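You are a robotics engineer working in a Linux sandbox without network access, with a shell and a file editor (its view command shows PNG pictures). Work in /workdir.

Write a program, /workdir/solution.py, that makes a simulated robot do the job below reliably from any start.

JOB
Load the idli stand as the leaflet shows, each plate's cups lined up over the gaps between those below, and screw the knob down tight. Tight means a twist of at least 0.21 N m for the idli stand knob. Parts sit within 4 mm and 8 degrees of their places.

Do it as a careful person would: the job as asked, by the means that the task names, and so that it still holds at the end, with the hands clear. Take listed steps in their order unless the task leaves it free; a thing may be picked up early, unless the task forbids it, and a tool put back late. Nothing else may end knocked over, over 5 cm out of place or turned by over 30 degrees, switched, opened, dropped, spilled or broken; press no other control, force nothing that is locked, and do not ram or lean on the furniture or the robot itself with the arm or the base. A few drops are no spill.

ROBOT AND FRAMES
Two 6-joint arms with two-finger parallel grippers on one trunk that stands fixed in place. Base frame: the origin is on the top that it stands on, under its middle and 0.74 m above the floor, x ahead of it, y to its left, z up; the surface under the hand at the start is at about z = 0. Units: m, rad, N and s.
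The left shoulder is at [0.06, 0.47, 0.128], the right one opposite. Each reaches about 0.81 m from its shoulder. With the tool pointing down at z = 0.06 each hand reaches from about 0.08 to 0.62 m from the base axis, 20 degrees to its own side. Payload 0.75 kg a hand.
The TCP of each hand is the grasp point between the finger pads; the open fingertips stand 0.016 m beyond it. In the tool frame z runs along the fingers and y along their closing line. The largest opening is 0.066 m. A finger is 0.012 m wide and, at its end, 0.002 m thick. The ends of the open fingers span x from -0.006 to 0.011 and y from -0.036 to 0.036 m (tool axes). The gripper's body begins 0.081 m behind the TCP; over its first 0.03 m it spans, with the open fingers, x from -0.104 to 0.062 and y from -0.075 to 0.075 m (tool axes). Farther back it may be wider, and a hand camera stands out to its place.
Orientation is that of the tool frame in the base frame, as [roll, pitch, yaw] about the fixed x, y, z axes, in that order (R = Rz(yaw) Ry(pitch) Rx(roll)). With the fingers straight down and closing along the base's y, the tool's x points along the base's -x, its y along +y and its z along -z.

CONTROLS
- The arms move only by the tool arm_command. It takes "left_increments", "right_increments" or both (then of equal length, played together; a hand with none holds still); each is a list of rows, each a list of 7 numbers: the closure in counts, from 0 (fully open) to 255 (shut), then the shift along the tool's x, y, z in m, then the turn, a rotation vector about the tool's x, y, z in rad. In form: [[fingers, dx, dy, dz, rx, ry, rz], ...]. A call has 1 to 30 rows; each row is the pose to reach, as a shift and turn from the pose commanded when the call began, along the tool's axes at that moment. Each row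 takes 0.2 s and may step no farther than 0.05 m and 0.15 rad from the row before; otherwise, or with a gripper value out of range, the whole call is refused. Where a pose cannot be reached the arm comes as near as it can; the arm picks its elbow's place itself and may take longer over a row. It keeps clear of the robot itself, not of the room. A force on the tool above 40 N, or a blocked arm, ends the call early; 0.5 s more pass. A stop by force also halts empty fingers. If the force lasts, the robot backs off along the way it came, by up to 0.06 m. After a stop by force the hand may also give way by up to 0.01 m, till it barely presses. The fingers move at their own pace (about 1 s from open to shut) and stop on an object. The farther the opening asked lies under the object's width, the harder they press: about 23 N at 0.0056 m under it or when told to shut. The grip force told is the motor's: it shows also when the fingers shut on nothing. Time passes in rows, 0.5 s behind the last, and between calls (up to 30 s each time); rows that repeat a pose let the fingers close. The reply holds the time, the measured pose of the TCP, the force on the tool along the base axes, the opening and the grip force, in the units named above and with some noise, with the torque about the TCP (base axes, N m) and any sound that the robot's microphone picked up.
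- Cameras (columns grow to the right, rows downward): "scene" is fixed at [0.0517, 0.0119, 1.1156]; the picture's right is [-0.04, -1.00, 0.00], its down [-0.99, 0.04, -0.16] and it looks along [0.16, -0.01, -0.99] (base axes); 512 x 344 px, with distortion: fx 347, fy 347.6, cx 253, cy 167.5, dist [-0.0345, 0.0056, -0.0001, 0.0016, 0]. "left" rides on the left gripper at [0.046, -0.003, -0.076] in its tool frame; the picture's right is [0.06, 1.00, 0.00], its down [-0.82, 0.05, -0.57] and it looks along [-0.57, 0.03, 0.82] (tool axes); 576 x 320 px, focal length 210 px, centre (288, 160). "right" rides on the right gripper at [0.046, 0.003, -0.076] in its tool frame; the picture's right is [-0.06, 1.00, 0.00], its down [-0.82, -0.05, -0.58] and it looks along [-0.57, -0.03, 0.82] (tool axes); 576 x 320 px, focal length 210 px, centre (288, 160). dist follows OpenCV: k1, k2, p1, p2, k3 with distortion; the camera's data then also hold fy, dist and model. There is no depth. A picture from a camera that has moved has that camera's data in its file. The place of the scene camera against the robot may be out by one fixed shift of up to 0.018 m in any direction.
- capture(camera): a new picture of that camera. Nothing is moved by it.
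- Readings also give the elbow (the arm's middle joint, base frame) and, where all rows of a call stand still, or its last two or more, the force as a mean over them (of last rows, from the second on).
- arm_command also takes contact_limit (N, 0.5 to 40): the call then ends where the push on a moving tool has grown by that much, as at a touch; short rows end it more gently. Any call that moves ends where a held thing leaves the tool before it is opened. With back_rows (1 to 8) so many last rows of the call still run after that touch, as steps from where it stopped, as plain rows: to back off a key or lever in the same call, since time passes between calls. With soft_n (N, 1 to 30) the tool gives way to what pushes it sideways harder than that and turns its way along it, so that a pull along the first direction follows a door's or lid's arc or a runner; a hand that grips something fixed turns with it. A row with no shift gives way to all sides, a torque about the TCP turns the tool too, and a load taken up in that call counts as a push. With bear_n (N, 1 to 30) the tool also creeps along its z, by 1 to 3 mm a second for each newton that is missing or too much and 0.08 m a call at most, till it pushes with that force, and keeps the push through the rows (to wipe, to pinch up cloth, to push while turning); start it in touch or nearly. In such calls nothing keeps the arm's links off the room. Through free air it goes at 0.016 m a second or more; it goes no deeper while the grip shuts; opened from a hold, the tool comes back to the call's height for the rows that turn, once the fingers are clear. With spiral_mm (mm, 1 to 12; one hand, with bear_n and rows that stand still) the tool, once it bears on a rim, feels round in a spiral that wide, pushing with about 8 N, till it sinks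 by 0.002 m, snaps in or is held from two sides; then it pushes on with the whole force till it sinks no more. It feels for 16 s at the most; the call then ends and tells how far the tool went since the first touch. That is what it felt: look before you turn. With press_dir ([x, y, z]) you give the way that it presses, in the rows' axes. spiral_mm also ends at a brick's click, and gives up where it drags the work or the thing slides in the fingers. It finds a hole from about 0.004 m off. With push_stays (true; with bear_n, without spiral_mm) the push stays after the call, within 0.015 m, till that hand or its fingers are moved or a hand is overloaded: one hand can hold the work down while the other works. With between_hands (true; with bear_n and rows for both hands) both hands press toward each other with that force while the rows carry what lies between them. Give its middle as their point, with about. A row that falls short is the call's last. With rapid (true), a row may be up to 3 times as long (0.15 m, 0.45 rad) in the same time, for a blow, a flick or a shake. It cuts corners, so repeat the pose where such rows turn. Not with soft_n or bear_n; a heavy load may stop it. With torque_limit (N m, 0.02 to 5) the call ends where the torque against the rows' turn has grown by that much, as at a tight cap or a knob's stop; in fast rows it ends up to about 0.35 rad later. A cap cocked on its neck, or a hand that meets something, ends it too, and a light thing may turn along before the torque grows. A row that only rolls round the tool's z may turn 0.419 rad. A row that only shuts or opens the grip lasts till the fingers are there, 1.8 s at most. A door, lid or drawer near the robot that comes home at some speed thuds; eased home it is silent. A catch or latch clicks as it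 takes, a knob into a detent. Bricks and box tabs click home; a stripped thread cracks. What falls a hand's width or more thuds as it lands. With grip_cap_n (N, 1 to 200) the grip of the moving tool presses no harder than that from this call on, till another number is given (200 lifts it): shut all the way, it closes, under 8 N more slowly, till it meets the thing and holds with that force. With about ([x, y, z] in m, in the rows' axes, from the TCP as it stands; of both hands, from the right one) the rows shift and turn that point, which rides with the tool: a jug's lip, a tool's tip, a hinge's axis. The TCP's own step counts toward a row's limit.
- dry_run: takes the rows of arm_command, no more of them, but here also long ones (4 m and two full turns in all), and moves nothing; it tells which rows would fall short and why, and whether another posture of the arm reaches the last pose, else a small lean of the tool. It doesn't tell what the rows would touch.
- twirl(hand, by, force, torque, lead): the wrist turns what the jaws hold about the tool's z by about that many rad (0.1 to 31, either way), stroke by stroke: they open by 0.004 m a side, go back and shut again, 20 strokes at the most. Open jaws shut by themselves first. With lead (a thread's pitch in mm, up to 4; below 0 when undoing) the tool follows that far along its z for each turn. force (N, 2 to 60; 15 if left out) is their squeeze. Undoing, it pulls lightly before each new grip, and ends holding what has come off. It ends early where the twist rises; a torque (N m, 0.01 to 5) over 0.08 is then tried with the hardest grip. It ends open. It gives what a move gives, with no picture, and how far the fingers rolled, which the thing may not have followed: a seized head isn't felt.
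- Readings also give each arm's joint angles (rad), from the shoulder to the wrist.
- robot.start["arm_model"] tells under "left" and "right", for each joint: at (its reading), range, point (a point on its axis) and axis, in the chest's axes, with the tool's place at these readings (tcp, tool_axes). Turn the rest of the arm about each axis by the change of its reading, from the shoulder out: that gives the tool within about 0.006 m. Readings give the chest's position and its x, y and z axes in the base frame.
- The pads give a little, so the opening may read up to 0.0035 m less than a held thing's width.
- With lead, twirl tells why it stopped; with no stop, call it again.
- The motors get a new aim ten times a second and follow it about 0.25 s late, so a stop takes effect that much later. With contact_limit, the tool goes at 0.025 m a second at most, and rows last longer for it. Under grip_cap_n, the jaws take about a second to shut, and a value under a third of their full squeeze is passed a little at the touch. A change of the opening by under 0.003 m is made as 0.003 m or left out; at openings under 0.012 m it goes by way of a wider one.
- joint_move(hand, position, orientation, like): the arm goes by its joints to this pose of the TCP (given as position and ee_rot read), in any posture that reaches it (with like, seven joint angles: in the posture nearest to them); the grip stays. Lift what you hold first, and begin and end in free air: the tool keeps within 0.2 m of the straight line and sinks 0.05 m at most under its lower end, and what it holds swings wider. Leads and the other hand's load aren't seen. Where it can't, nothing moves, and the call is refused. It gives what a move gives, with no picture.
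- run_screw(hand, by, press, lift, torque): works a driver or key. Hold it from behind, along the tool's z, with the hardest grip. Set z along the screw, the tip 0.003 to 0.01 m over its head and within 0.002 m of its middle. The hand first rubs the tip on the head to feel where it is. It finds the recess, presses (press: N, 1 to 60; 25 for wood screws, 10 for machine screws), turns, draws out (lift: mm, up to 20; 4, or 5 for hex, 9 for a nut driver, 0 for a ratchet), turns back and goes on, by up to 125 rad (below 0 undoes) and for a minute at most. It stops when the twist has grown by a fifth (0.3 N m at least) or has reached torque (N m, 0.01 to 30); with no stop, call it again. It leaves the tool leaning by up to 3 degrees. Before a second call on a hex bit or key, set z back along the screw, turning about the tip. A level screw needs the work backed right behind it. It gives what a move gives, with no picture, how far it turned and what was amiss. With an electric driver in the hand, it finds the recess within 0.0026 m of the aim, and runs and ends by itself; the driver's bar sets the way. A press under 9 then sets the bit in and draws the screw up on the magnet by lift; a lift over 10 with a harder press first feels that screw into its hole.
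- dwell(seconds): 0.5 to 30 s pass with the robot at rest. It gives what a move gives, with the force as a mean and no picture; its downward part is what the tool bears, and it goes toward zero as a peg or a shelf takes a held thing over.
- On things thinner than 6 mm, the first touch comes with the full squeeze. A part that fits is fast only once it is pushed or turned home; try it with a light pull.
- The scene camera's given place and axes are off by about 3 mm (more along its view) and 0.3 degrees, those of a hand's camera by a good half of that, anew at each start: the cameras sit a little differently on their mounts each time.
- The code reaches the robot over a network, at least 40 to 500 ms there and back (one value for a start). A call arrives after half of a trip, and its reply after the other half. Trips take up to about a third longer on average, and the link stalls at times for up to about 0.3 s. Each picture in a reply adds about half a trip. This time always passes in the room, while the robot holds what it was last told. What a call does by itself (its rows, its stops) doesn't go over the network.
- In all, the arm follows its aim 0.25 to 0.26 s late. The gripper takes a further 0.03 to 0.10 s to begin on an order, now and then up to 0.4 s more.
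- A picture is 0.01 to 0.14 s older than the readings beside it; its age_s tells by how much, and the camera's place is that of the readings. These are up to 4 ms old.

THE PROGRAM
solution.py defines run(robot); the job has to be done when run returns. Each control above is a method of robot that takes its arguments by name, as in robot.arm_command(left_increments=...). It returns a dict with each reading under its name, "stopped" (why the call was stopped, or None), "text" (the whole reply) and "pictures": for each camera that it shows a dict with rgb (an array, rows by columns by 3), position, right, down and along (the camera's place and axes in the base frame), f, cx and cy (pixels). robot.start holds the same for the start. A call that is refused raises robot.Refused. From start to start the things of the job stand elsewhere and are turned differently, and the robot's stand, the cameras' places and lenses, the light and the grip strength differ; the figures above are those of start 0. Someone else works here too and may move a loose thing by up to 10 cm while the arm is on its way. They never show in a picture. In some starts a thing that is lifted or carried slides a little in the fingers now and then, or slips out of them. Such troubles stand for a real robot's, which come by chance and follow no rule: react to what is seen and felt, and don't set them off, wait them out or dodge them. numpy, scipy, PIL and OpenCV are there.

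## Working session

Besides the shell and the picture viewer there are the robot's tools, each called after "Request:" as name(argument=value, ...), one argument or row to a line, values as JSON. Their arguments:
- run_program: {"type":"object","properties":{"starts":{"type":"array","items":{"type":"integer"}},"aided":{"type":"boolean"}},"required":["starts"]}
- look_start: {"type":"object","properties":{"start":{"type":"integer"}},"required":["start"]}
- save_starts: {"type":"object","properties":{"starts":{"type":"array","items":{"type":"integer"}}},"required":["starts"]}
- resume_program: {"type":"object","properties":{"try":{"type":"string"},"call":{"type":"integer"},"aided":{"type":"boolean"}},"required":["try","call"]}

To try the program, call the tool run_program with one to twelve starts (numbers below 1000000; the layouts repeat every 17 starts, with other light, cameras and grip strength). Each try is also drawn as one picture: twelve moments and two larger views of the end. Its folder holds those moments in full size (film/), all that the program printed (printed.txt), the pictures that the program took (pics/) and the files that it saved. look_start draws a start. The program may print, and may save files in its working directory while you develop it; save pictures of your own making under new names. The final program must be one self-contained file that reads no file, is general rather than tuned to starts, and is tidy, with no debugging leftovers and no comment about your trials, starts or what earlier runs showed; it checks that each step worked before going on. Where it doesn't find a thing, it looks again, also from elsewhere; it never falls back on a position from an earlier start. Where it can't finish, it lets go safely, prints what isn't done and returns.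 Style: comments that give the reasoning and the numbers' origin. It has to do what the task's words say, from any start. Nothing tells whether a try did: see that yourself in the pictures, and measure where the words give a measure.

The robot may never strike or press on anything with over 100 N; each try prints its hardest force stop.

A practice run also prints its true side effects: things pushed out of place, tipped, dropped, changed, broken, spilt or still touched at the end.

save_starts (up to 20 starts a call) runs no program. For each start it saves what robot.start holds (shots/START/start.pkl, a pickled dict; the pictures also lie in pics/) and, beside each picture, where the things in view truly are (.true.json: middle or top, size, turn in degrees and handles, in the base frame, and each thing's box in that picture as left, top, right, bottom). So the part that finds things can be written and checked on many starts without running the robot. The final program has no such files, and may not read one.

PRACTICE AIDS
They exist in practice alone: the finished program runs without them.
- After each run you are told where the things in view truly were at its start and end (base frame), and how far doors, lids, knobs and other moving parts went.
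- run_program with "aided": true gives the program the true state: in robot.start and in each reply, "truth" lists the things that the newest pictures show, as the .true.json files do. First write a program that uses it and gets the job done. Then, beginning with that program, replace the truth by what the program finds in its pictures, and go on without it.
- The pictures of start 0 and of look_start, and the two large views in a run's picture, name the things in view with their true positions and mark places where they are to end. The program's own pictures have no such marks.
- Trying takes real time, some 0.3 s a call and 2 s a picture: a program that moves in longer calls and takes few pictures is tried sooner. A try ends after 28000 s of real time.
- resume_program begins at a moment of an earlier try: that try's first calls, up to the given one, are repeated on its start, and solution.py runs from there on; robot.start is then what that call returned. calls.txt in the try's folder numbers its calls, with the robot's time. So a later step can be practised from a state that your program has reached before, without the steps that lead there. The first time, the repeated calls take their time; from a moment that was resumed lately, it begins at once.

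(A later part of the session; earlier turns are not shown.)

```bash
cd /workdir && cat src/c_arm.py src/d_find.py
```

```text
# ----------------------------------------------------------------- the arms
class Mishap(Exception):
    """A step did not work out. The job takes a fresh look and goes on from what it finds."""


class Arm:
    """Moves one hand to true poses. Commands and readings are in the motors' terms; the world translates."""

    FULL_OPENING = 0.066
    # How far a command must lead each joint, going up and going down in angle, before
    # friction lets it follow (rad). Gravity makes the two unequal. The values are on
    # the low side, so as not to overshoot; every small step corrects them.
    LEAD = {1: np.array([1, -3, -1, 3, 2, 3]) * 1e-3, -1: np.array([-1.5, -34, -12, -4, -7, -4]) * 1e-3}
    SLACK = np.array([0.8, 2.5, 4, 6, 6, 6]) * 1e-3          # a joint is not reversed for less: it jitters as much
    MORE_LEAD = np.array([5, 28, 14, 14, 10, 12]) * 1e-3     # the most that friction adds to that in any posture
    STOPS = np.array([3.0, 1.39, 2.88, 3.0, 2.17, 3.0])      # just short of the joints' ends, which would end a call
    EASY_SPAN = 0.585                                        # shoulder to wrist with the elbow bent by half a radian
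    STIFFNESS = {1: 160, 2: 350}                             # of shoulder and elbow, N m a radian

    def __init__(self, robot, side, world):
        self.robot, self.side, self.world, self.chain = robot, side, world, world.chains[side]
        self.reply = robot.start
        self.opening = self.FULL_OPENING
        self.lead, self.way = dict(self.LEAD), np.ones(6)
        self.held = None     # the thing in the fingers
        self.grip = None     # and its pose in the camera's frame
        self.aim = self.read
        self.regain()

    @property
    def read(self):
        return read_pose(self.reply, self.side)

    @property
    def width(self):
        return self.reply[self.side + "_width"]

    @property
    def twist(self):
        """The torque against a clockwise turn of an upright hand, with the wrist's own friction in it."""
        return -self.read[:3, 2] @ self.reply[self.side + "_ft_torque"]

    @property
    def rolled(self):
        """The last joint's commanded angle."""
        return self.chain.joints(self.aim)[5]

    @property
    def load(self):
        return float(bool(self.held) and self.held.kind in ("plate", "stand"))

    @property
    def tool(self):
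        return self.world.true(self.side, self.read, self.load)[0]

    @property
    def camera(self):
        return self.world.true(self.side, self.read, self.load)[1]

    @property
    def part(self):
        """The true pose of the held thing."""
        return self.camera @ self.grip

    def holding(self, part):
        """The tool pose that gives the held thing this pose."""
        return part @ inverse(self.part) @ self.tool

    def to_read(self, tool):
        """The reading at which the tool truly has this pose."""
        read = tool
        for _ in range(4):
            read = read @ inverse(self.world.true(self.side, read, self.load)[0]) @ tool
        return read

    def regain(self):
        """Rows count from the commanded pose, which is unknown after a stop. An absolute move sets it anew."""
        self.aim = self.read
        try:
            self.reply = self.robot.joint_move(hand=self.side, position=self.reply[self.side + "_position"],
                                               orientation=self.reply[self.side + "_ee_rot"],
                                               like=self.reply[self.side + "_joint angles"])
        except self.robot.Refused:
            pass     # then the reading is the best guess, good to about a centimetre

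    def play(self, poses):
        counts = int(round(255 * (1 - self.opening / self.FULL_OPENING)))
        for first in range(0, len(poses), 30):
            steps = [inverse(self.aim) @ pose for pose in poses[first:first + 30]]
            rows = [[counts, *map(float, step[:3, 3]), *map(float, turn_vector(step[:3, :3]))] for step in steps]
            try:
                self.reply = self.robot.arm_command(**{self.side + "_increments": rows})
            except self.robot.Refused as refusal:
                raise Mishap(f"the {self.side} arm refused a move: {refusal}") from refusal
            self.aim = squared_up(self.aim @ steps[-1])
            # Friction leaves the tool up to 3 cm off its command; more means that it has fallen short.
            short = "out of reach" in self.reply["text"] or np.linalg.norm((self.read - self.aim)[:3, 3]) > 0.05
            if self.reply["stopped"] or short:
                reason = self.reply["stopped"] or "it fell short"
                self.regain()
                raise Mishap(f"the {self.side} arm stopped: {reason}")

    def fingers(self, opening):
        self.opening = opening
        self.play([self.aim] * 3)

    def roll(self, angle, pace=0.21):
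        """Turns the last joint alone, by `pace` a row."""
        # In calls of under half a turn, beyond which a rotation vector would be ambiguous.
        calls = int(abs(angle) / 2.6) + 1
        count = int(abs(angle) / calls / pace) + 1
        for _ in range(calls):
            rows = [self.aim @ spin(2, angle * share) for share in np.arange(1, count + 1) / count / calls]
            self.play(rows + rows[-1:] * 2)

    def press(self, newtons):
        """Adds this much downward push. Done joint by joint, since a lower pose would also push sideways."""
        angles = self.chain.joints(self.aim)
        links = self.chain.links(angles)
        for j, stiffness in self.STIFFNESS.items():
            angles[j] += newtons * np.linalg.norm((links[6] - links[j])[:2, 3]) / stiffness
        self.play(self.path(self.aim, self.chain.links(angles)[6]))

    def fits(self, kind):
        """Whether the shut fingers stand as wide as such a part. The pads give by up to 3.5 mm."""
        return -5.5 * MM < self.width - GRIP_WIDTH[kind] < 4 * MM

    def path(self, start, goal, polar=False):
        """Rows from one pose to another: straight, or swung round the shoulder so as to keep clear of it."""
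        hub, ends = frame(self.chain.shoulder), []
        for pose in (start, goal):
            bearing = polar * np.arctan2(*(pose - hub)[1::-1, 3])
            local = spin(2, -bearing) @ inverse(hub) @ pose
            # The heading is taken the way round that passes the arm's own direction, not the wrist's stop.
            heading = polar * heading_of(local)
            ends.append((bearing, heading, local[:3, 3], turn(-UP * heading) @ local[:3, :3]))
        (bearing, heading, first, axes), (last_bearing, last_heading, last, last_axes) = ends
        swing, veer, tip = last_bearing - bearing, last_heading - heading, turn_vector(last_axes @ axes.T)
        length = np.hypot(np.linalg.norm(last - first), swing * max(first[0], last[0]))
        # Rows may be 0.05 m and 0.15 rad long, of which the friction's lead takes up to a third.
        # The ends are eased, which makes the middle rows 1.57 times the mean.
        count = int(1.57 * max(length / 0.028, np.hypot(np.linalg.norm(tip), swing + veer) / 0.1)) + 1
        rows = [hub @ spin(2, bearing + share * swing)
                @ frame(first + share * (last - first), turn(UP * (heading + share * veer)) @ turn(share * tip) @ axes)
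                for share in (1 - np.cos(np.pi * np.arange(1, count + 1) / count)) / 2]
        # A hand that turns on its way can take the wrist farther out than at either end.
        span = max(self.EASY_SPAN, *(np.linalg.norm(self.chain.to_wrist(pose)) for pose in (start, goal)))
        return [self.chain.drawn_in(row, span) for row in rows] if polar else rows

    def follow(self, poses):
        """Goes through read poses, each joint commanded past its goal by the lag that friction gives it."""
        at, rows = self.chain.joints(self.read), [self.aim]
        for pose in poses:
            want = self.chain.joints(pose)
            self.way = np.where(wrap(want - at) * self.way < -self.SLACK, -self.way, self.way)
            at = np.where(wrap(want - at) * self.way > 0, want, at)
            angles = want + np.where(self.way > 0, self.lead[1], self.lead[-1])
            row = self.chain.links(np.clip(angles, -self.STOPS, self.STOPS))[6]
            step = inverse(rows[-1]) @ row
            fits = np.linalg.norm(step[:3, 3]) < 0.048 and np.linalg.norm(turn_vector(step[:3, :3])) < 0.145
            rows += [row] if fits else self.path(rows[-1], row)
        self.play(rows[1:] + rows[-1:] * 2)     # two rows at rest let the arm catch up

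    def move(self, *tools, polar=False):
        """Goes through true tool poses in free air, to within some millimetres."""
        poses = [self.read]
        for tool in tools:
            poses += self.path(poses[-1], self.to_read(tool), polar)
        self.lead = dict(self.LEAD)
        self.follow(poses[1:])

    def rise(self):
        if aloft(self.tool)[2, 3] > self.tool[2, 3] + 0.01:
            self.move(aloft(self.tool))

    def step(self, tool):
        """A short move that also learns the friction here, and so ends within about a millimetre."""
        goal = self.to_read(tool)
        want = self.chain.joints(goal)
        need = wrap(want - self.chain.joints(self.read))
        self.follow(self.path(self.read, goal))
        left = wrap(want - self.chain.joints(self.read))
        for sign, usual in self.LEAD.items():
            # Half of what is left over is learnt, the rest being jitter. The bound keeps the lead
            # from winding up against something that blocks the tool.
            lead = self.lead[sign] + 0.5 * left * (self.way == sign) * (need * sign > 0)
            self.lead[sign] = usual + np.clip(lead - usual, -self.MORE_LEAD, self.MORE_LEAD)

    def settle(self, tool, across=0.8 * MM, along=1.2 * MM, tries=8):
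        """Steps until the tool is this near its goal sideways and in height. Returns how far off and above it is."""
        for _ in range(tries):
            self.step(tool)
            miss = (self.tool - tool)[:3, 3]
            if np.hypot(*miss[:2]) < across and abs(miss[2]) < along:
                break
        return np.hypot(*miss[:2]), miss[2]

    def look(self):
        picture = self.robot.capture(camera=self.side)["pictures"][self.side]
        view = View(picture, self.side, self.chain, self.width, self.load)
        if self.held:
            kind = self.held.kind
            view.blinds.append((self.grip @ frame(UP * SHEET), RADIUS[kind] + 3 * MM) if kind == "plate" else
                               (frame(carry(self.grip, UP * HEIGHT[kind] / 2)), RADIUS[kind] + 6 * MM))
        return view


# ------------------------------------------------------------ finding things
LIKELY = 0.38     # a part scores 0.4 to 0.7 in `likeness`; print and reflections stay under 0.35


class Chart:
    """A picture redrawn as seen from straight above, on a grid that covers what the hands can reach."""

    PITCH = 1.5 * MM
    X, Y = np.meshgrid(np.arange(-0.06, 0.64, PITCH), np.arange(-0.72, 0.72, PITCH))
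    # The circles by which a part is found: its height, then each one's radius and whether it is brighter inside.
    RINGS = {"plate": (SHEET, [(CUP_RADIUS, 1)]),
             "stand": (FOOT, [(RADIUS["stand"], 1)]),
             "knob": (20 * MM, [(15.5 * MM, 1)]),
             "collar": (HEIGHT["collar"], [(RADIUS["collar"], 0.65), (BORE + CHAMFER / 2, -0.35)]),
             "spacer": (HEIGHT["spacer"], [(RADIUS["spacer"], 0.6), (BORE + CHAMFER / 2, -0.4)]),
             "lying spacer": (11 * MM, [(RADIUS["spacer"], 1)])}

    def __init__(self, view, camera, height, image):
        ground = np.dstack([self.X, self.Y, np.full_like(self.X, height)]).astype(np.float32)
        points = carry(inverse(camera).astype(np.float32), ground)
        self.image = sample(image, view.project(points))
        # Lower than about 35 degrees over the table, a spacer's bore no longer shows.
        steep = np.hypot(self.X - camera[0, 3], self.Y - camera[1, 3]) < 1.45 * (camera[2, 3] - height)
        self.valid = (view.sees(points) & steep).astype(np.float32)

    @classmethod
    def place(cls, index):
        return np.array([cls.X.flat[index], cls.Y.flat[index], 0.0])

    @classmethod
    def within(cls, place, radius):
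        return np.hypot(cls.X - place[0], cls.Y - place[1]) < radius

    def rings(self, rings):
        """At each cell: how strongly the rings about it are edges of the right sign, and how much of them is seen."""
        slopes = np.dstack([cv2.Sobel(self.image, -1, *order) for order in ((1, 0), (0, 1))]) / 8
        # An edge counts by its direction once it is clear of the grain: the steel is dim from one side, glaring from another.
        slopes *= (self.valid / (np.linalg.norm(slopes, axis=2) + 0.015))[..., None]
        half = int(max(radius for radius, _ in rings) / self.PITCH) + 4
        offsets = np.dstack(np.meshgrid(*[np.arange(-half, half + 1.0)] * 2))
        span = np.linalg.norm(offsets, axis=2)
        bands = [np.exp(-0.5 * ((span - radius / self.PITCH) / 0.9) ** 2) for radius, _ in rings]
        kernel = sum(weight * band / band.sum() for band, (_, weight) in zip(bands, rings))
        score = sum(cv2.filter2D(slopes[..., k], -1, -kernel * offsets[..., k] / np.maximum(span, 1)) for k in (0, 1))
        return score, cv2.filter2D(self.valid, -1, abs(kernel))


def likeness(world, views, kind, z):
    """How much each cell looks like the middle of such a part standing at height z (0 to about 0.7), and its yaw."""
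    height, rings = Chart.RINGS[kind]
    charts = (Chart(view, world.camera(view), z + height, view.red if kind == "knob" else view.gray) for view in views)
    score, seen = sum(np.array(chart.rings(rings)) for chart in charts)
    if kind != "plate":
        return score / (seen + 0.5), np.zeros_like(score)
    # Four cups in a square. Before the camera is calibrated each may be some millimetres off.
    score, yaws = cv2.dilate(score, np.ones((3, 3), np.uint8)), np.arange(0, 90, 5) * DEG
    totals = []
    for yaw in yaws:
        cups = np.round(unit(yaw + np.arange(4) * QUARTER)[:, 1::-1] * CUP_RING / Chart.PITCH).astype(int)
        found, shown = (sum(np.roll(layer, cup, (0, 1)) for cup in cups) for layer in (score, seen))
        totals.append(found / np.maximum(shown + 0.5, 3.5))
    return np.max(totals, axis=0), yaws[np.argmax(totals, axis=0)]


def posture(world, views, kind, place):
    """Score, tilt and foot of the pose near `place` that explains the most edge points in these close views."""
    trial, options = Thing(kind, None), []
    trial.doubtful = True
    for trial.tilt in (0.0, *TILTS[kind]):
        for yaw in ALL_ROUND if 0 < trial.tilt < np.pi else [0.0]:
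            foot, rest = upright(place, yaw), resting(kind, trial.tilt)
            freedom = adjoint(inverse(rest)) * [4 * MM, 4 * MM, 0.3 * MM, 0.005, 0.005, 5 * DEG]
            scores, moves = np.zeros(len(views)), []
            for k, view in enumerate(views):
                contour = Contour(view, trial, inverse(world.camera(view)) @ foot @ rest)
                if len(contour.rows) >= 8:
                    motion = align([contour], freedom @ freedom.T)[0]
                    steps = contour.steps(*contour.lay(motion)[:2], 1 + contour.rough / 2)
                    # A point without an edge counts against the pose. Red against no red makes higher steps.
                    height = np.where(contour.rows[:, 9] * (kind == "knob"), 0.3, 0.08)
                    scores[k] = np.sum(np.tanh(steps / height) - 0.5)
                    moves.append(adjoint(rest) @ motion)
            if moves:
                # One upright pose competes with the best of many leaning ones, so it is given a start.
                options.append((scores.mean() + 1.5 * (not trial.tilt), trial.tilt, foot @ twist(np.mean(moves, axis=0))))
    return max(options, key=lambda option: option[0], default=(-np.inf, 0.0, frame(place)))


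def leaflet_distance(world, views):
    """Each cell's distance from the leaflet's foot: from what no view shows as bare table and is no part."""
    least = np.full(Chart.X.shape, np.inf)
    for view in views:
        chart = Chart(view, world.camera(view), 0.0, view.gray)
        table = np.percentile(chart.image[chart.valid > 0], 35)     # most of any view is the dark table
        least = np.minimum(least, np.where(chart.valid > 0, cv2.blur(chart.image, (5, 5)) / table, np.inf))
    bright = np.isfinite(least) & (least > 1.35)
    for thing in world.things:
        bright[Chart.within(world.place(thing), RADIUS[thing.kind] + 0.02)] = False
    bright = cv2.morphologyEx(bright.astype(np.uint8), cv2.MORPH_OPEN, np.ones((9, 9), np.uint8))
    outside, inside = (cv2.distanceTransform(mask, cv2.DIST_L2, 5) for mask in (1 - bright, bright))
    return Chart.PITCH * (outside - inside)
```

```bash
cd /workdir && cat src/e_plan.py src/f_scene.py
```

```text
# ----------------------------------------------------------------- planning
ORDER = ("spacer", "plate") * 4 + ("collar", "knob")     # as the leaflet shows
# Height of each part's frame on the loaded stand. The lowest spacer rests on a boss;
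# a plate's hub begins 12 mm above the bottom of its cups.
HUB_FROM, BOSS = 12 * MM, 12 * MM
SEATS = BOSS + np.cumsum([0] + [HEIGHT[below] - HUB_FROM * (above == "plate") for below, above in zip(ORDER, ORDER[1:])])
# Leaning by 32 degrees, the hand's body passes the rod and its camera still clears a plate's rim.
# At 46 degrees it reaches things close beside the plates, and the camera just clears the table.
# Leaning the other way by 38 degrees, its housing does.
LEAN, FAR_LEAN, BACK_LEAN = 32 * DEG, 46 * DEG, -38 * DEG
MIDDLE_LEAN = 3 * DEG     # of a swing that rights a toppled part
GRIP_WIDTH = {"spacer": 19 * MM, "plate": 20 * MM, "collar": 28.4 * MM, "knob": 32 * MM, "stand": 8 * MM}
# The fingers take a plate's hub, the top of the rod, and the knob well above the collar that it will meet.
GRIP_FROM = {"plate": SHEET, "stand": SEATS[8], "knob": 4 * MM}
PLAY = 14 * MM          # by so much the fingers stand wider than the part that they go round
CRUISE = 0.225          # TCP height at which a plate clears the rod even when the arm sags by 2 cm

Way = namedtuple("Way", "merit arm heading lean")     # a way to put a hand round a thing


def grasp(kind, place, heading, lean, tilt=0.0):
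    """The tool pose that holds a part resting at `place`, with 2.5 mm of air under the fingers."""
    axes = attitude(heading, lean)
    if tilt:
        # The pads take a toppled part by its middle, so as to clear the table however it is turned.
        middle = carry(resting(kind, tilt), UP * MIDDLE[kind])
        return frame(place + UP * max(middle[2], 9.5 * MM) - axes @ [1.5 * MM, 0, 12 * MM], axes)
    # The fingertip's lowest corner goes on the part's axis; an upright hand's own axis does, so as to turn it.
    tip = np.array([7.5 if lean > 0 else -4.5 if lean < 0 else 0, 0, 16]) * MM
    return frame(place + UP * (GRIP_FROM.get(kind, 0) + 2.5 * MM) - axes @ tip, axes)


def next_tilt(tilt):
    """A hand can lean over by a quarter turn, so a part that is more than that from upright takes two goes."""
    return QUARTER * (tilt > QUARTER)


def aloft(tool):
    # An upright hand has less reach at that height, and has only the knob to carry or to clear.
    height = CRUISE - 0.015 * (tool[2, 2] < -0.97)
    return shifted(tool, UP * max(height - tool[2, 3], 0))


def drawn_back(tool, distance):
    return shifted(tool, -distance * unit(heading_of(tool)))


def box(*spans):
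    ticks = [np.linspace(low, high, int((high - low) / 15) + 2) for low, high in spans]
    return np.stack(np.meshgrid(*ticks), -1).reshape(-1, 3) * MM


# Points throughout the hand in the tool frame, from the stated spans and from pictures of it.
HOUSING = box((-104, -64), (-25, 25), (-140, -96))
PALM = np.array([[0, -25, -80], [0, 25, -80]]) * MM
BODY = np.vstack([box((-35, 25), (-75, 75), (-120, -81)),       # the fingers' rail
                  box((35, 62), (-15, 15), (-95, -70)),         # the camera, with the housing opposite it
                  box((-35, 35), (-35, 35), (-240, -120)),      # motor and wrist
                  HOUSING])
BLADE = np.vstack([box((-4.5 - 0.17 * back, 8 + 0.32 * back), (0, 3 + 0.25 * back), (16 - back, 16 - back))
                   for back in range(0, 81, 8)])
HAND = {kind: np.vstack([BODY] + [(BLADE + [0, (width + PLAY) / 2, 0]) * [1, sign, 1] for sign in (-1, 1)])
        for kind, width in GRIP_WIDTH.items()}


def ease(chain, tool):
    """1 where the arm takes this pose with room to spare, 0 at a joint's limit or a singular posture."""
    _, slope, elbow, roll, bend, hand = chain.joints(tool)
    # The robot keeps the palm 0.175 m from the shoulder's axis, as dry runs show.
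    palm = np.linalg.norm((carry(tool, PALM) - chain.shoulder)[:, :2], axis=1).min()
    return min(1.0, (elbow - 0.2) / 0.6, (2.85 - elbow) / 0.3, (1.35 - slope) / 0.2, (bend - 0.25) / 0.25,
               (2.1 - bend) / 0.15, (2.3 - abs(roll)) / 0.5, (2.9 - abs(hand)) / 0.4, (palm - 0.175) / 0.025)


class Room:
    """What the hands must keep clear of: upright columns, and the leaflet."""

    def __init__(self, world, leaflet, loose, stand=None, level=0):
        """`loose` lie on the table, and the stand bears the first `level` parts."""
        self.leaflet = leaflet
        self.margin = 6 * MM     # for what the hand strays on its way down
        # Columns are x, y, radius and height. First the mast between the arms, which leans back from a round foot.
        columns = [(0, 0, 0.053, 0.075), (0, 0, 0.035, 0.11), (0, 0, 0.022, 0.16), (-0.02, 0, 0.025, 0.26),
                   (-0.06, 0, 0.035, 1.0)]
        for chain in world.chains.values():
            columns += [(*chain.shoulder[:2], 0.085, 0.09), (*chain.shoulder[:2], 0.07, 0.19)]
        for thing in loose:
            x, y, z = world.place(thing)
            columns += ([(x, y, RADIUS["plate"], z + SHEET), (x, y, HUB_RADIUS, z + HEIGHT["plate"])]
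                        if thing.kind == "plate" else [(x, y, RADIUS[thing.kind], z + HEIGHT[thing.kind])])
        if stand:
            x, y, _ = world.place(stand)
            columns += [(x, y, THREAD_RADIUS, HEIGHT["stand"]), (x, y, RADIUS["stand"], FOOT)]
            columns += [(x, y, RADIUS["plate"], SEATS[k] + SHEET) for k in range(level) if ORDER[k] == "plate"]
        self.columns = np.array(columns)

    def gaps(self, points):
        """Each point's level distance from each column, and from the leaflet."""
        cells = (points[None, :, :2] - Chart.place(0)[:2]) / Chart.PITCH
        cells = np.clip(cells, 0, np.array(Chart.X.shape[::-1]) - 1)
        # The leaflet leans back by half its height; a little less is assumed.
        return (np.linalg.norm(points[:, None, :2] - self.columns[:, :2], axis=2) - self.columns[:, 2],
                sample(self.leaflet, cells)[0] + 0.4 * points[:, 2])

    def free_radius(self, places):
        columns, leaflet = self.gaps(places)
        return np.minimum(columns.min(axis=1), leaflet)

    def clearance(self, points):
        columns, leaflet = self.gaps(points)
        return min(np.maximum(columns, points[:, 2:] - self.columns[:, 3]).min(), leaflet.min())

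    def merit(self, chain, tool, kind):
        """Above 0 if the hand can come straight down to this pose with its fingers round such a part; 1 at best."""
        merit = min(ease(chain, tool), ease(chain, aloft(tool)))
        if merit > 0:
            # More than 20 mm to spare is no gain.
            merit = min(merit, (self.clearance(carry(tool, HAND[kind])) - self.margin) / (20 * MM))
        # Among equals, the posture with the wrist least turned.
        return merit - 0.02 * abs(chain.joints(tool)[5] * merit)

    def best_hold(self, chain, kind, grip, poses):
        """The merit of the best of these poses for a part that has the pose `grip` in the tool frame, and that pose."""
        return max(((self.merit(chain, pose @ inverse(grip), kind), pose) for pose in poses),
                   key=lambda option: option[0], default=(-1.0, None))


# ------------------------------------------------------------- what is where
class Scene:
    """Finds the things with the hand cameras and keeps track of them."""

    # Where a hand looks from: x, y toward its own side, z, heading toward its own side, lean (m, degrees).
    # The second round is for what the first has not shown.
    ROUNDS = ([(0.20, 0.42, 0.30, -20, 0), (0.31, 0.42, 0.28, 0, -15), (0.30, 0.20, 0.28, -20, -14),
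               (0.20, 0.20, 0.30, -50, 0), (0.15, 0.20, 0.28, -90, -15), (0.25, 0.25, 0.26, -45, 15)],
              [(0.28, 0.52, 0.25, 20, -20), (0.36, 0.30, 0.25, -10, -20), (0.38, 0.14, 0.25, -70, -5),
               (0.24, 0.14, 0.25, -135, -10), (0.12, 0.14, 0.25, -40, -10), (0.14, 0.28, 0.25, -140, -20),
               (0.28, 0.30, 0.25, -170, -10)])
    REST = (0.22, 0.37, 0.27, -75, 5)     # out of the other hand's way, with the stand in view

    def __init__(self, robot):
        self.world = World({side: Chain(robot.start, side) for side in ("left", "right")})
        self.arms = [Arm(robot, side, self.world) for side in self.world.chains]
        self.parked = []
        self.stand = None
        self.stack = []          # the parts on the rod, from below
        self.leaflet = None      # distance from the leaflet, on the chart's grid
        self.surveyed = False
        self.astray = set()      # kinds of which a part has left the table and may have fallen since

    def loose(self, kind=None):
        """The parts on the table: upright ones first, and of those the nearest to the stand."""
        taken = [self.stand] + self.stack + [arm.held for arm in self.arms]
        things = [thing for thing in self.world.things if thing not in taken and kind in (None, thing.kind)]
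        return sorted(things, key=lambda thing: thing.tilt + self.world.apart(thing, self.rod) if self.stand else 0)

    def plates(self):
        return [thing for thing in self.stack if thing.kind == "plate"]

    @property
    def rod(self):
        return self.world.place(self.stand) * [1, 1, 0]

    @property
    def marker(self):
        """What shows best where the stand is: its top plate, or else its own disc."""
        return ([self.stand] + self.plates())[-1]

    def showing(self):
        """The stand and what no plate covers on it."""
        if not self.stand or any(arm.held is self.stand for arm in self.arms):
            return []
        return [self.stand] + self.stack[self.stack.index(self.marker) if self.plates() else 0:]

    def room(self, level=None, without=()):
        loose = [thing for thing in self.loose() if thing not in without]
        return Room(self.world, self.leaflet, loose, None if level is None else self.stand, level)

    def view(self, arm):
        view = arm.look()
        from_world = inverse(self.world.camera(view))
        view.blinds += [(from_world @ self.world.pose(thing) @ frame(UP * SHEET), RADIUS[thing.kind] + 3 * MM)
                        for thing in self.stack if thing.kind in ("plate", "knob")]
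        return view

    def look(self, arm):
        """Takes a picture and learns from it. Returns it and the things that it confirms."""
        view = self.view(arm)
        seen, missed = self.world.observe(view, [thing for thing in self.loose() if not thing.doubtful] + self.showing())
        for thing in seen + missed:
            thing.misses = 0 if thing in seen else thing.misses + 1
        return view, seen

    def shows(self, arm, thing):
        # A second picture, in case the grain spoilt the first.
        return any(thing in self.look(arm)[1] for _ in range(2))

    def confirm(self, arm, thing):
        if not self.shows(arm, thing):
            raise Mishap(f"the {thing.kind} is not where it was seen")

    def watch_stand(self, arm):
        """Has the resting hand make sure that the stand has stayed, before `arm` comes down without seeing it."""
        other, = (other for other in self.arms if other is not arm)
        view = self.view(other)
        hand = inverse(self.world.camera(view)) @ arm.tool @ frame(-UP * 0.07)
        view.blinds.append((frame(hand[:3, 3]), 0.11))
        trial = copy.copy(self.world)     # from that far off it can tell a move, but not refine the place
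        trial.cov = trial.cov.copy()
        trial.loosen([self.marker], [4 * MM, 4 * MM, 0, 0.05])
        _, missed = trial.observe(view, [self.marker])
        if missed or trial.apart(self.marker, self.world.place(self.marker)) > 6 * MM:
            raise Mishap("the stand is not where it was seen")

    def go_to_outlook(self, arm, outlook):
        x, y, z, heading, lean = outlook
        sign = np.sign(arm.chain.shoulder[1])
        arm.opening = Arm.FULL_OPENING
        arm.move(frame([x, sign * y, z], attitude(sign * heading * DEG, lean * DEG)), polar=True)

    def hand_over(self, arm=None):
        """Gives the table to this arm: any other goes to its rest."""
        for other in self.arms:
            if other is not arm and other not in self.parked:
                other.rise()
                self.go_to_outlook(other, self.REST)
        self.parked = [other for other in self.arms if other is not arm]

    def lacking(self):
        return [kind for kind in RADIUS if len(self.world.all(kind)) < max(ORDER.count(kind), 1)]

    def survey(self):
        """Forgets the loose parts and finds them afresh."""
        world, views, sightings = self.world, [], 0
        world.things = [thing for thing in world.things if thing not in self.loose()]
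        self.hand_over()
        for outlooks in self.ROUNDS:
            for arm in self.arms:
                self.hand_over(arm)
                for outlook in outlooks:
                    self.go_to_outlook(arm, outlook)
                    view, seen = self.look(arm)
                    views.append(view)
                    sightings += self.marker in seen
                    # Plates are found at once: they calibrate the arm for the pictures to come.
                    self.find("plate", views[-1:])
            if self.stand and (sightings < 3 or self.marker.misses > 1):
                self.find_stand_again(views)
            for kind in ("plate", "stand", "knob", "collar", "spacer"):
                self.find(kind, views)
            if not self.lacking():
                break
        self.find("spacer", views, lying=True)
        if not self.stand:
            raise Mishap("the stand was not found")
        if self.leaflet is None:
            self.leaflet = leaflet_distance(world, views)
        self.surveyed = True

    def find(self, kind, views, lying=False):
        world = self.world
        if kind not in self.lacking():
            return
        score, yaw = likeness(world, views, "lying " * lying + kind, 0.0)
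        for thing in world.things:
            score[Chart.within(world.place(thing), 0.8 * (RADIUS[thing.kind] + RADIUS[kind]))] = 0
        while kind in self.lacking() and score.max() > LIKELY:
            cell = score.argmax()
            spread = [0.02, 0.02, 0.1 * MM, 0.08] if kind == "plate" else [3 * MM, 3 * MM, 0.1 * MM, 0.0]
            thing = world.add(kind, [*Chart.place(cell), yaw.flat[cell]], spread)
            # From up here a toppled knob looks like an upright one, and a lying spacer like a faint upright one.
            thing.doubtful = lying or kind in self.astray and (kind == "knob" or kind == "spacer" and score.max() < 0.5)
            score[Chart.within(Chart.place(cell), 1.6 * RADIUS[kind])] = 0
            if not thing.doubtful and not sum(len(world.observe(view, [thing])[0]) for view in views):
                world.things.remove(thing)
            elif kind == "stand":
                self.stand = thing

    def find_stand_again(self, views):
        world, marker = self.world, self.marker
        score, yaw = likeness(world, views, marker.kind, world.place(marker)[2])
        score[~Chart.within(self.rod, 0.13)] = 0     # nobody moves it by more than 10 cm
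        cell = score.argmax()
        if score.max() < LIKELY:
            raise Mishap("the stand was not found again")
        self.stand_moved(Chart.place(cell) - self.rod, yaw.flat[cell] - world.yaw(marker))
        for view in views:
            view.blinds = []
            world.observe(view, [marker])

    def stand_moved(self, shift, turned=0.0):
        for thing in [self.stand] + self.stack:
            self.world.mean[thing.index:thing.index + 4] += [*shift[:2], 0, turned]
        self.world.loosen([self.stand] + self.stack, [3 * MM, 3 * MM, 0, 0.05])
```

```bash
cd /workdir && sed -n 1,290p src/g_job.py
```

```text
# ------------------------------------------------------------------ the job
class Job(Scene):
    FAIR, NARROW = 0.5, 0.3     # grades of merit
    # Farther than this from the shoulder, an upright hand over the rod has the arm nearly straight.
    KNOB_REACH = 0.505
    # Offsets tried if a bore misses the rod. The chamfers take up 2.3 mm, so these leave no gap.
    SEARCH = [np.zeros(3), *(2.5 * MM * unit(np.arange(6) * 60 * DEG)), *(5 * MM * unit(np.arange(10) * 36 * DEG))]
    ROLL = 2.4     # the knob is turned between this and its negative; the wrist's stops are at 3.05
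    # The stand alone slips round at under 0.2 N m. This push adds half as much again, and the pads still hold it.
    PRESS = 7.0
    # 0.21 N m is asked for. The fingers and the stand give way at about 0.33.
    TWIST, LEAST_TWIST, WRIST_FRICTION = 0.26, 0.24, 0.035
    HOVER = 0.045     # so high, the fingers clear all that lies on the table
    PATIENCE = 20     # steps for one part, of which a mishap takes two

    def __init__(self, robot):
        super().__init__(robot)
        self.checked = 0         # so many parts have been seen on their seats
        self.tight = False
        self.bearing = False     # whether the knob has been felt to bear on the collar
        self.barred = []         # tool poses at which taking or leaving a thing has failed

    # ---- choosing
    def gap_yaw(self, level):
        """The yaw that puts a plate's cups over the gaps below. The lowest plate is set square to the robot."""
        return self.world.yaw(self.stack[level - 2]) + QUARTER / 2 if level > 1 else 0.0

    def best_seat(self, arm, level, grip):
        """Merit and pose of the best way to hold a part on its seat, given its pose in the tool frame."""
        kind = ORDER[level]
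        yaws = self.gap_yaw(level) + np.arange(4) * QUARTER if kind == "plate" else ALL_ROUND
        return self.room().best_hold(arm.chain, kind, grip, [upright(self.rod + UP * SEATS[level], yaw) for yaw in yaws])

    def best_way(self, thing, foot, room, leans=(LEAN,), headings=None, arms=None, level=None):
        """The best way to put a hand round a thing that rests on `foot`; with `level`, such that it can go on to that seat."""
        ways = []
        for arm, lean in product(arms or self.arms, leans):
            onward = 1.0 if level is None else None
            for heading in yaw_of(foot) + np.arange(48) * 7.5 * DEG if headings is None else headings:
                tool = grasp(thing.kind, foot[:3, 3], heading, lean, thing.tilt)
                merit = room.merit(arm.chain, tool, thing.kind) - any(alike(tool, other) for other in self.barred)
                if merit > 0:
                    if onward is None or thing.kind == "plate" and level is not None:
                        onward = self.best_seat(arm, level, inverse(tool) @ foot)[0]
                    merit = 0.9 * min(merit, onward) + 0.1 * min(max(merit, onward), 2 * min(merit, onward))
                    # A plate's hub is narrowest 22.5 degrees from the cups. Held otherwise, it may turn in the fingers.
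                    if thing.kind == "plate" and abs(wrap(heading - yaw_of(foot) - 22.5 * DEG, 45 * DEG)) > DEG:
                        merit *= 0.6
                ways.append(Way(merit, arm, heading, lean))
        return max(ways, key=lambda way: way.merit)

    def way_to_right(self, thing, foot, room):
        """The best way to take a toppled part such that leaning the hand over will right it, and the yaw to give it."""
        swing, options = thing.tilt - next_tilt(thing.tilt), []
        # Any yaw will do for a knob that is upside down, and either end of a spacer.
        for yaw in yaw_of(foot) + (ALL_ROUND if thing.tilt == np.pi else ALL_ROUND[::12 if thing.kind == "spacer" else 24]):
            for heading, lean in ((yaw, MIDDLE_LEAN - swing / 2), (yaw + np.pi, MIDDLE_LEAN + swing / 2)):
                options.append((self.best_way(thing, foot, room, [lean], [heading]), yaw))
        return max(options, key=lambda option: option[0].merit)

    def turns(self):
        """The loose parts with their levels, in order. Those nearest to the stand go first, while there is room."""
        waiting = {kind: self.loose(kind) for kind in ORDER}
        return [(waiting[kind].pop(0), level) for level, kind in enumerate(ORDER)
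                if level >= len(self.stack) and waiting[kind]]

    def way_to_seat(self, thing, level, foot=None):
        """The best way to take an upright part when its turn has come."""
        room = self.room(level, [other for other, earlier in self.turns() if earlier < level or other.index == thing.index])
        foot = self.world.foot(thing) if foot is None else foot
        return self.best_way(thing, foot, room, [LEAN * (thing.kind != "knob")], level=level)

    def free_spot(self, thing, level, arm, grip, tilt, least=0.1):
        """The nearest foot on which a hand with this grip can leave the thing so tilted, and take it on from there.

        If there is none of fair merit, one above `least` will do.
        """
        room, left, rest = self.room(len(self.stack), [thing]), copy.copy(thing), resting(thing.kind, tilt)
        left.tilt = tilt
        spots = np.array([[x, y, 0] for x in np.arange(0.09, 0.43, 0.03) for y in np.arange(-0.36, 0.37, 0.03)])
        spots = spots[(room.free_radius(spots) > RADIUS[thing.kind] + 0.025)
                      & (np.linalg.norm(spots - self.rod, axis=1) > 0.19)]
        cost = np.linalg.norm(spots - self.world.place(thing), axis=1)
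        if not self.surveyed:     # after a mishap the stand may be up to 10 cm from where it was
            cost += 3 * np.maximum(0.29 - np.linalg.norm(spots - self.rod, axis=1), 0)
        for tool in self.barred:
            cost += np.linalg.norm((spots - tool[:3, 3])[:, :2], axis=1) < 0.06
        best = None
        for spot in spots[np.argsort(cost)]:
            feet = [upright(spot, yaw) for yaw in ALL_ROUND]
            feet = [foot for foot in feet if not tilt or self.way_to_right(left, foot, room)[0].merit > self.FAIR]
            merit, foot = room.best_hold(arm.chain, thing.kind, grip @ inverse(rest), feet)
            if merit > least and not tilt:
                merit = min(merit, self.way_to_seat(left, level, foot).merit)
            if merit > self.FAIR:
                return foot
            if merit > least:
                best, least = foot, merit
        return best

    def knob_reach(self, places):
        return np.min([np.linalg.norm((places - arm.chain.shoulder)[..., :2], axis=-1) for arm in self.arms], axis=0)

    def spot_for_stand(self):
        """Where the stand had best be for screwing the knob on: within 36 mm of its place, unless that won't do."""
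        shifts = np.arange(0, 0.14, 4 * MM)[:, None, None] * unit(np.arange(36) * 10 * DEG)
        spots = self.rod + shifts.reshape(-1, 3)
        moved, reach = np.linalg.norm(spots - self.rod, axis=1), self.knob_reach(spots) - self.KNOB_REACH
        cost = np.maximum(reach, 0) + 10 * np.maximum(reach - 0.018, 0) + 0.1 * moved + 2 * np.maximum(moved - 0.036, 0)
        blocked = self.room().free_radius(spots) < RADIUS["plate" if self.plates() else "stand"] + 8 * MM
        for thing in self.loose():
            # A plate on the stand must not reach far over one on the table, and the hand needs room at a small part.
            apart = np.linalg.norm(spots - self.world.place(thing), axis=1)
            blocked |= apart < 0.16 * (thing.kind == "plate")
            cost += 0.4 * np.maximum(0.11 - apart, 0)
        return spots[np.argmin(cost + (blocked & (moved > 0)))]

    # ---- handling
    def hover(self, thing, way):
        """Brings the open hand over the pose in which it would hold the thing."""
        tool = grasp(thing.kind, self.world.place(thing) + UP * self.HOVER, way.heading, way.lean, thing.tilt)
        self.hand_over(way.arm)
        way.arm.opening = Arm.FULL_OPENING
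        way.arm.move(aloft(tool), polar=True)
        self.watch_stand(way.arm)
        way.arm.move(tool)

    def close_on(self, thing, way):
        world, arm, kind = self.world, way.arm, thing.kind

        def above(rise):
            return grasp(kind, world.place(thing) + UP * rise, way.heading, way.lean, thing.tilt)

        self.barred.append(above(0))     # unless it succeeds
        self.hover(thing, way)
        self.confirm(arm, thing)
        arm.opening = GRIP_WIDTH[kind] + PLAY
        arm.settle(above(0.022), 2 * MM, 3 * MM)
        arm.step(above(0.012))
        self.confirm(arm, thing)
        arm.step(above(0.006))
        arm.step(above(0.0025))
        if max(arm.settle(above(0), 1.2 * MM, 1.5 * MM, 6)) > 2.2 * MM:
            raise Mishap(f"the fingers did not get round the {kind}")
        arm.fingers(0.0)
        if not arm.fits(kind):
            raise Mishap(f"the fingers did not close on the {kind}")
        self.barred.pop()

    def take(self, thing, way):
        self.close_on(thing, way)
        self.astray.add(thing.kind)
        if thing.tilt:     # the pads have squared it up
            self.world.turn_to(thing, way.heading + QUARTER * round((self.world.yaw(thing) - way.heading) / QUARTER))
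        way.arm.held, way.arm.grip = thing, inverse(way.arm.camera) @ self.world.pose(thing)

    def lift(self, arm):
        tool = shifted(arm.tool, UP * 0.012)
        arm.step(tool)
        # It must rise clear of the plates on the stand.
        away = (arm.part[:3, 3] - self.rod) * [1, 1, 0]
        need = (RADIUS["plate"] + RADIUS[arm.held.kind] + 0.025) * bool(self.plates())
        tool = shifted(tool, away * max(need / np.linalg.norm(away) - 1, 0) + UP * 0.02)
        arm.move(tool)
        self.check_grip(arm)
        arm.rise()

    def check_grip(self, arm):
        """Makes sure that the part is still held, and finds how it lies in the fingers now."""
        if not arm.fits(arm.held.kind):
            raise Mishap(f"the {arm.held.kind} is no longer in the fingers")
        if arm.held.tilt:
            return     # the fingers hide too much of its silhouette
        view, _ = self.look(arm)
        support, grip = refit(view, arm.held, arm.grip, inverse(arm.camera) @ arm.tool)
        if support < 0.35:     # a held part shows 0.5 to 0.9 of its outline
            raise Mishap(f"the {arm.held.kind} does not lie as it should in the fingers")
        arm.grip = grip

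    def let_go(self, arm):
        """Opens the fingers and raises them just over the thing."""
        kind, arm.held = arm.held.kind, None
        arm.fingers(GRIP_WIDTH[kind] + PLAY)
        arm.move(shifted(arm.tool, UP * 0.025))
        arm.fingers(Arm.FULL_OPENING)

    def lower(self, arm, pose):
        """Brings the held thing down to this pose on the table, however it lies in the fingers."""
        def at(height):
            return arm.holding(shifted(pose, UP * height))

        if arm.held is not self.stand:
            arm.move(aloft(at(0)), polar=True)
            if self.surveyed:
                self.watch_stand(arm)
            arm.move(at(0.03))
            self.check_grip(arm)
            arm.step(at(0.015))
        for height in (8 * MM, 3 * MM):
            arm.step(at(height))
        arm.settle(at(0), 3 * MM, tries=3)

    def set_down(self, arm, foot):
        thing, rest = arm.held, resting(arm.held.kind, arm.held.tilt)
        self.barred.append(arm.holding(foot @ rest))     # unless it succeeds
        self.lower(arm, foot @ rest)
        self.barred.pop()
        foot = arm.part @ inverse(rest)
        self.world.put(thing, [*foot[:2, 3], 0, yaw_of(foot)], [2 * MM, 2 * MM, 0.1 * MM, 0.05])
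        self.let_go(arm)
        if not thing.tilt:
            self.confirm(arm, thing)
            self.astray.discard(thing.kind)
        arm.rise()

    def relocate(self, thing, level, way, tilt, least=0.1):
        """Takes a part that way and leaves it so tilted on a free spot. Tells whether there was one."""
        tool = grasp(thing.kind, self.world.place(thing), way.heading, way.lean, thing.tilt)
        foot = self.free_spot(thing, level, way.arm, inverse(tool) @ self.world.pose(thing), tilt, least)
        if foot is not None:
            self.take(thing, way)
            self.lift(way.arm)
            toppled, thing.tilt = bool(thing.tilt), tilt
            self.set_down(way.arm, foot)
            thing.doubtful = toppled     # it may have rolled, or fallen over again
        return foot is not None

    def move_aside(self, thing, level, least, margin=6 * MM):
        """Takes a part as it lies to where the hand will get at it, by a way with more merit than `least`, if any."""
        room, foot = self.room(len(self.stack), [thing]), self.world.foot(thing)
        room.margin = margin
        # The pads go on either side of a toppled part, or else on a spacer's two ends.
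        headings = yaw_of(foot) + ALL_ROUND[::6 if thing.kind == "spacer" else 12] if 0 < thing.tilt < np.pi else None
        leans = [LEAN] if thing.kind == "plate" else [LEAN, 0.0, FAR_LEAN, BACK_LEAN]
        ways = [self.best_way(thing, foot, room, [lean], headings, [arm]) for arm, lean in product(self.arms, leans)]
        ways.sort(key=lambda way: -way.merit * (1.0 if way.lean == LEAN else 0.6))
        return any(way.merit > least and self.relocate(thing, level, way, thing.tilt, least) for way in ways)

    def stand_up(self, thing, level):
        """Rights a toppled part, or else brings it to where that can be done. Tells whether there was a way."""
        way, yaw = self.way_to_right(thing, self.world.foot(thing), self.room(len(self.stack), [thing]))
        self.world.turn_to(thing, yaw)
        return way.merit > 0 and self.relocate(thing, level, way, next_tilt(thing.tilt)) or self.move_aside(thing, level, 0)

    def make_room(self, thing, level):
        """For a part that no hand gets at: moves a neighbour away, or else comes closer to things than usual."""
        for other, its_level in self.turns():
            gap = self.world.apart(other, self.world.place(thing)) - RADIUS[other.kind] - RADIUS[thing.kind]
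            if other is not thing and gap < 0.022 and self.move_aside(other, its_level, 0):
                return
        if not self.move_aside(thing, level, 0, margin=0.0):
            raise Mishap(f"the {thing.kind} cannot be reached")

    def examine(self, thing):
        """Looks from close by, and from two sides, how a part lies that may have toppled."""
        world, views, headings, thing.tilt = self.world, [], None, 0.0
        for _ in range(2):
            way = self.best_way(thing, shifted(world.foot(thing), UP * self.HOVER), self.room(len(self.stack)), [LEAN], headings)
            if way.merit > 0:
                self.hover(thing, way)
                views.append(self.look(way.arm)[0])
                way.arm.rise()
            headings = way.heading + np.array([-120, -105, -90, -75, 75, 90, 105, 120]) * DEG
        score, thing.tilt, foot = posture(world, views, thing.kind, world.place(thing))
        world.put(thing, [*foot[:2, 3], 0, yaw_of(foot)], [2 * MM, 2 * MM, 0.1 * MM, 0.07 * (0 < thing.tilt < np.pi)])
        thing.doubtful = False
        if score < -3:     # a half hidden spacer scores 2 or more, the bare table under -10
            world.things.remove(thing)

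    def shift_stand(self, spot):
        way = self.best_way(self.stand, frame(self.rod), self.room())
        arm = way.arm
        self.take(self.stand, way)
        arm.step(shifted(arm.tool, UP * 8 * MM))
        self.lower(arm, upright(spot, yaw_of(arm.part)))
        self.stand_moved(arm.part[:3, 3] - self.rod)
        self.let_go(arm)
        self.inspect(arm, self.marker)

    def inspect(self, arm, thing):
        """From a hand that is over the stand: looks, backs off and looks again. The thing must show."""
        seen = self.look(arm)[1]
        arm.rise()
        arm.move(drawn_back(arm.tool, 0.08))
        if thing not in seen + self.look(arm)[1]:
            raise Mishap(f"the {thing.kind} is not seen on the stand")

    def sink(self, arm, poses, slack=1.5 * MM):
```

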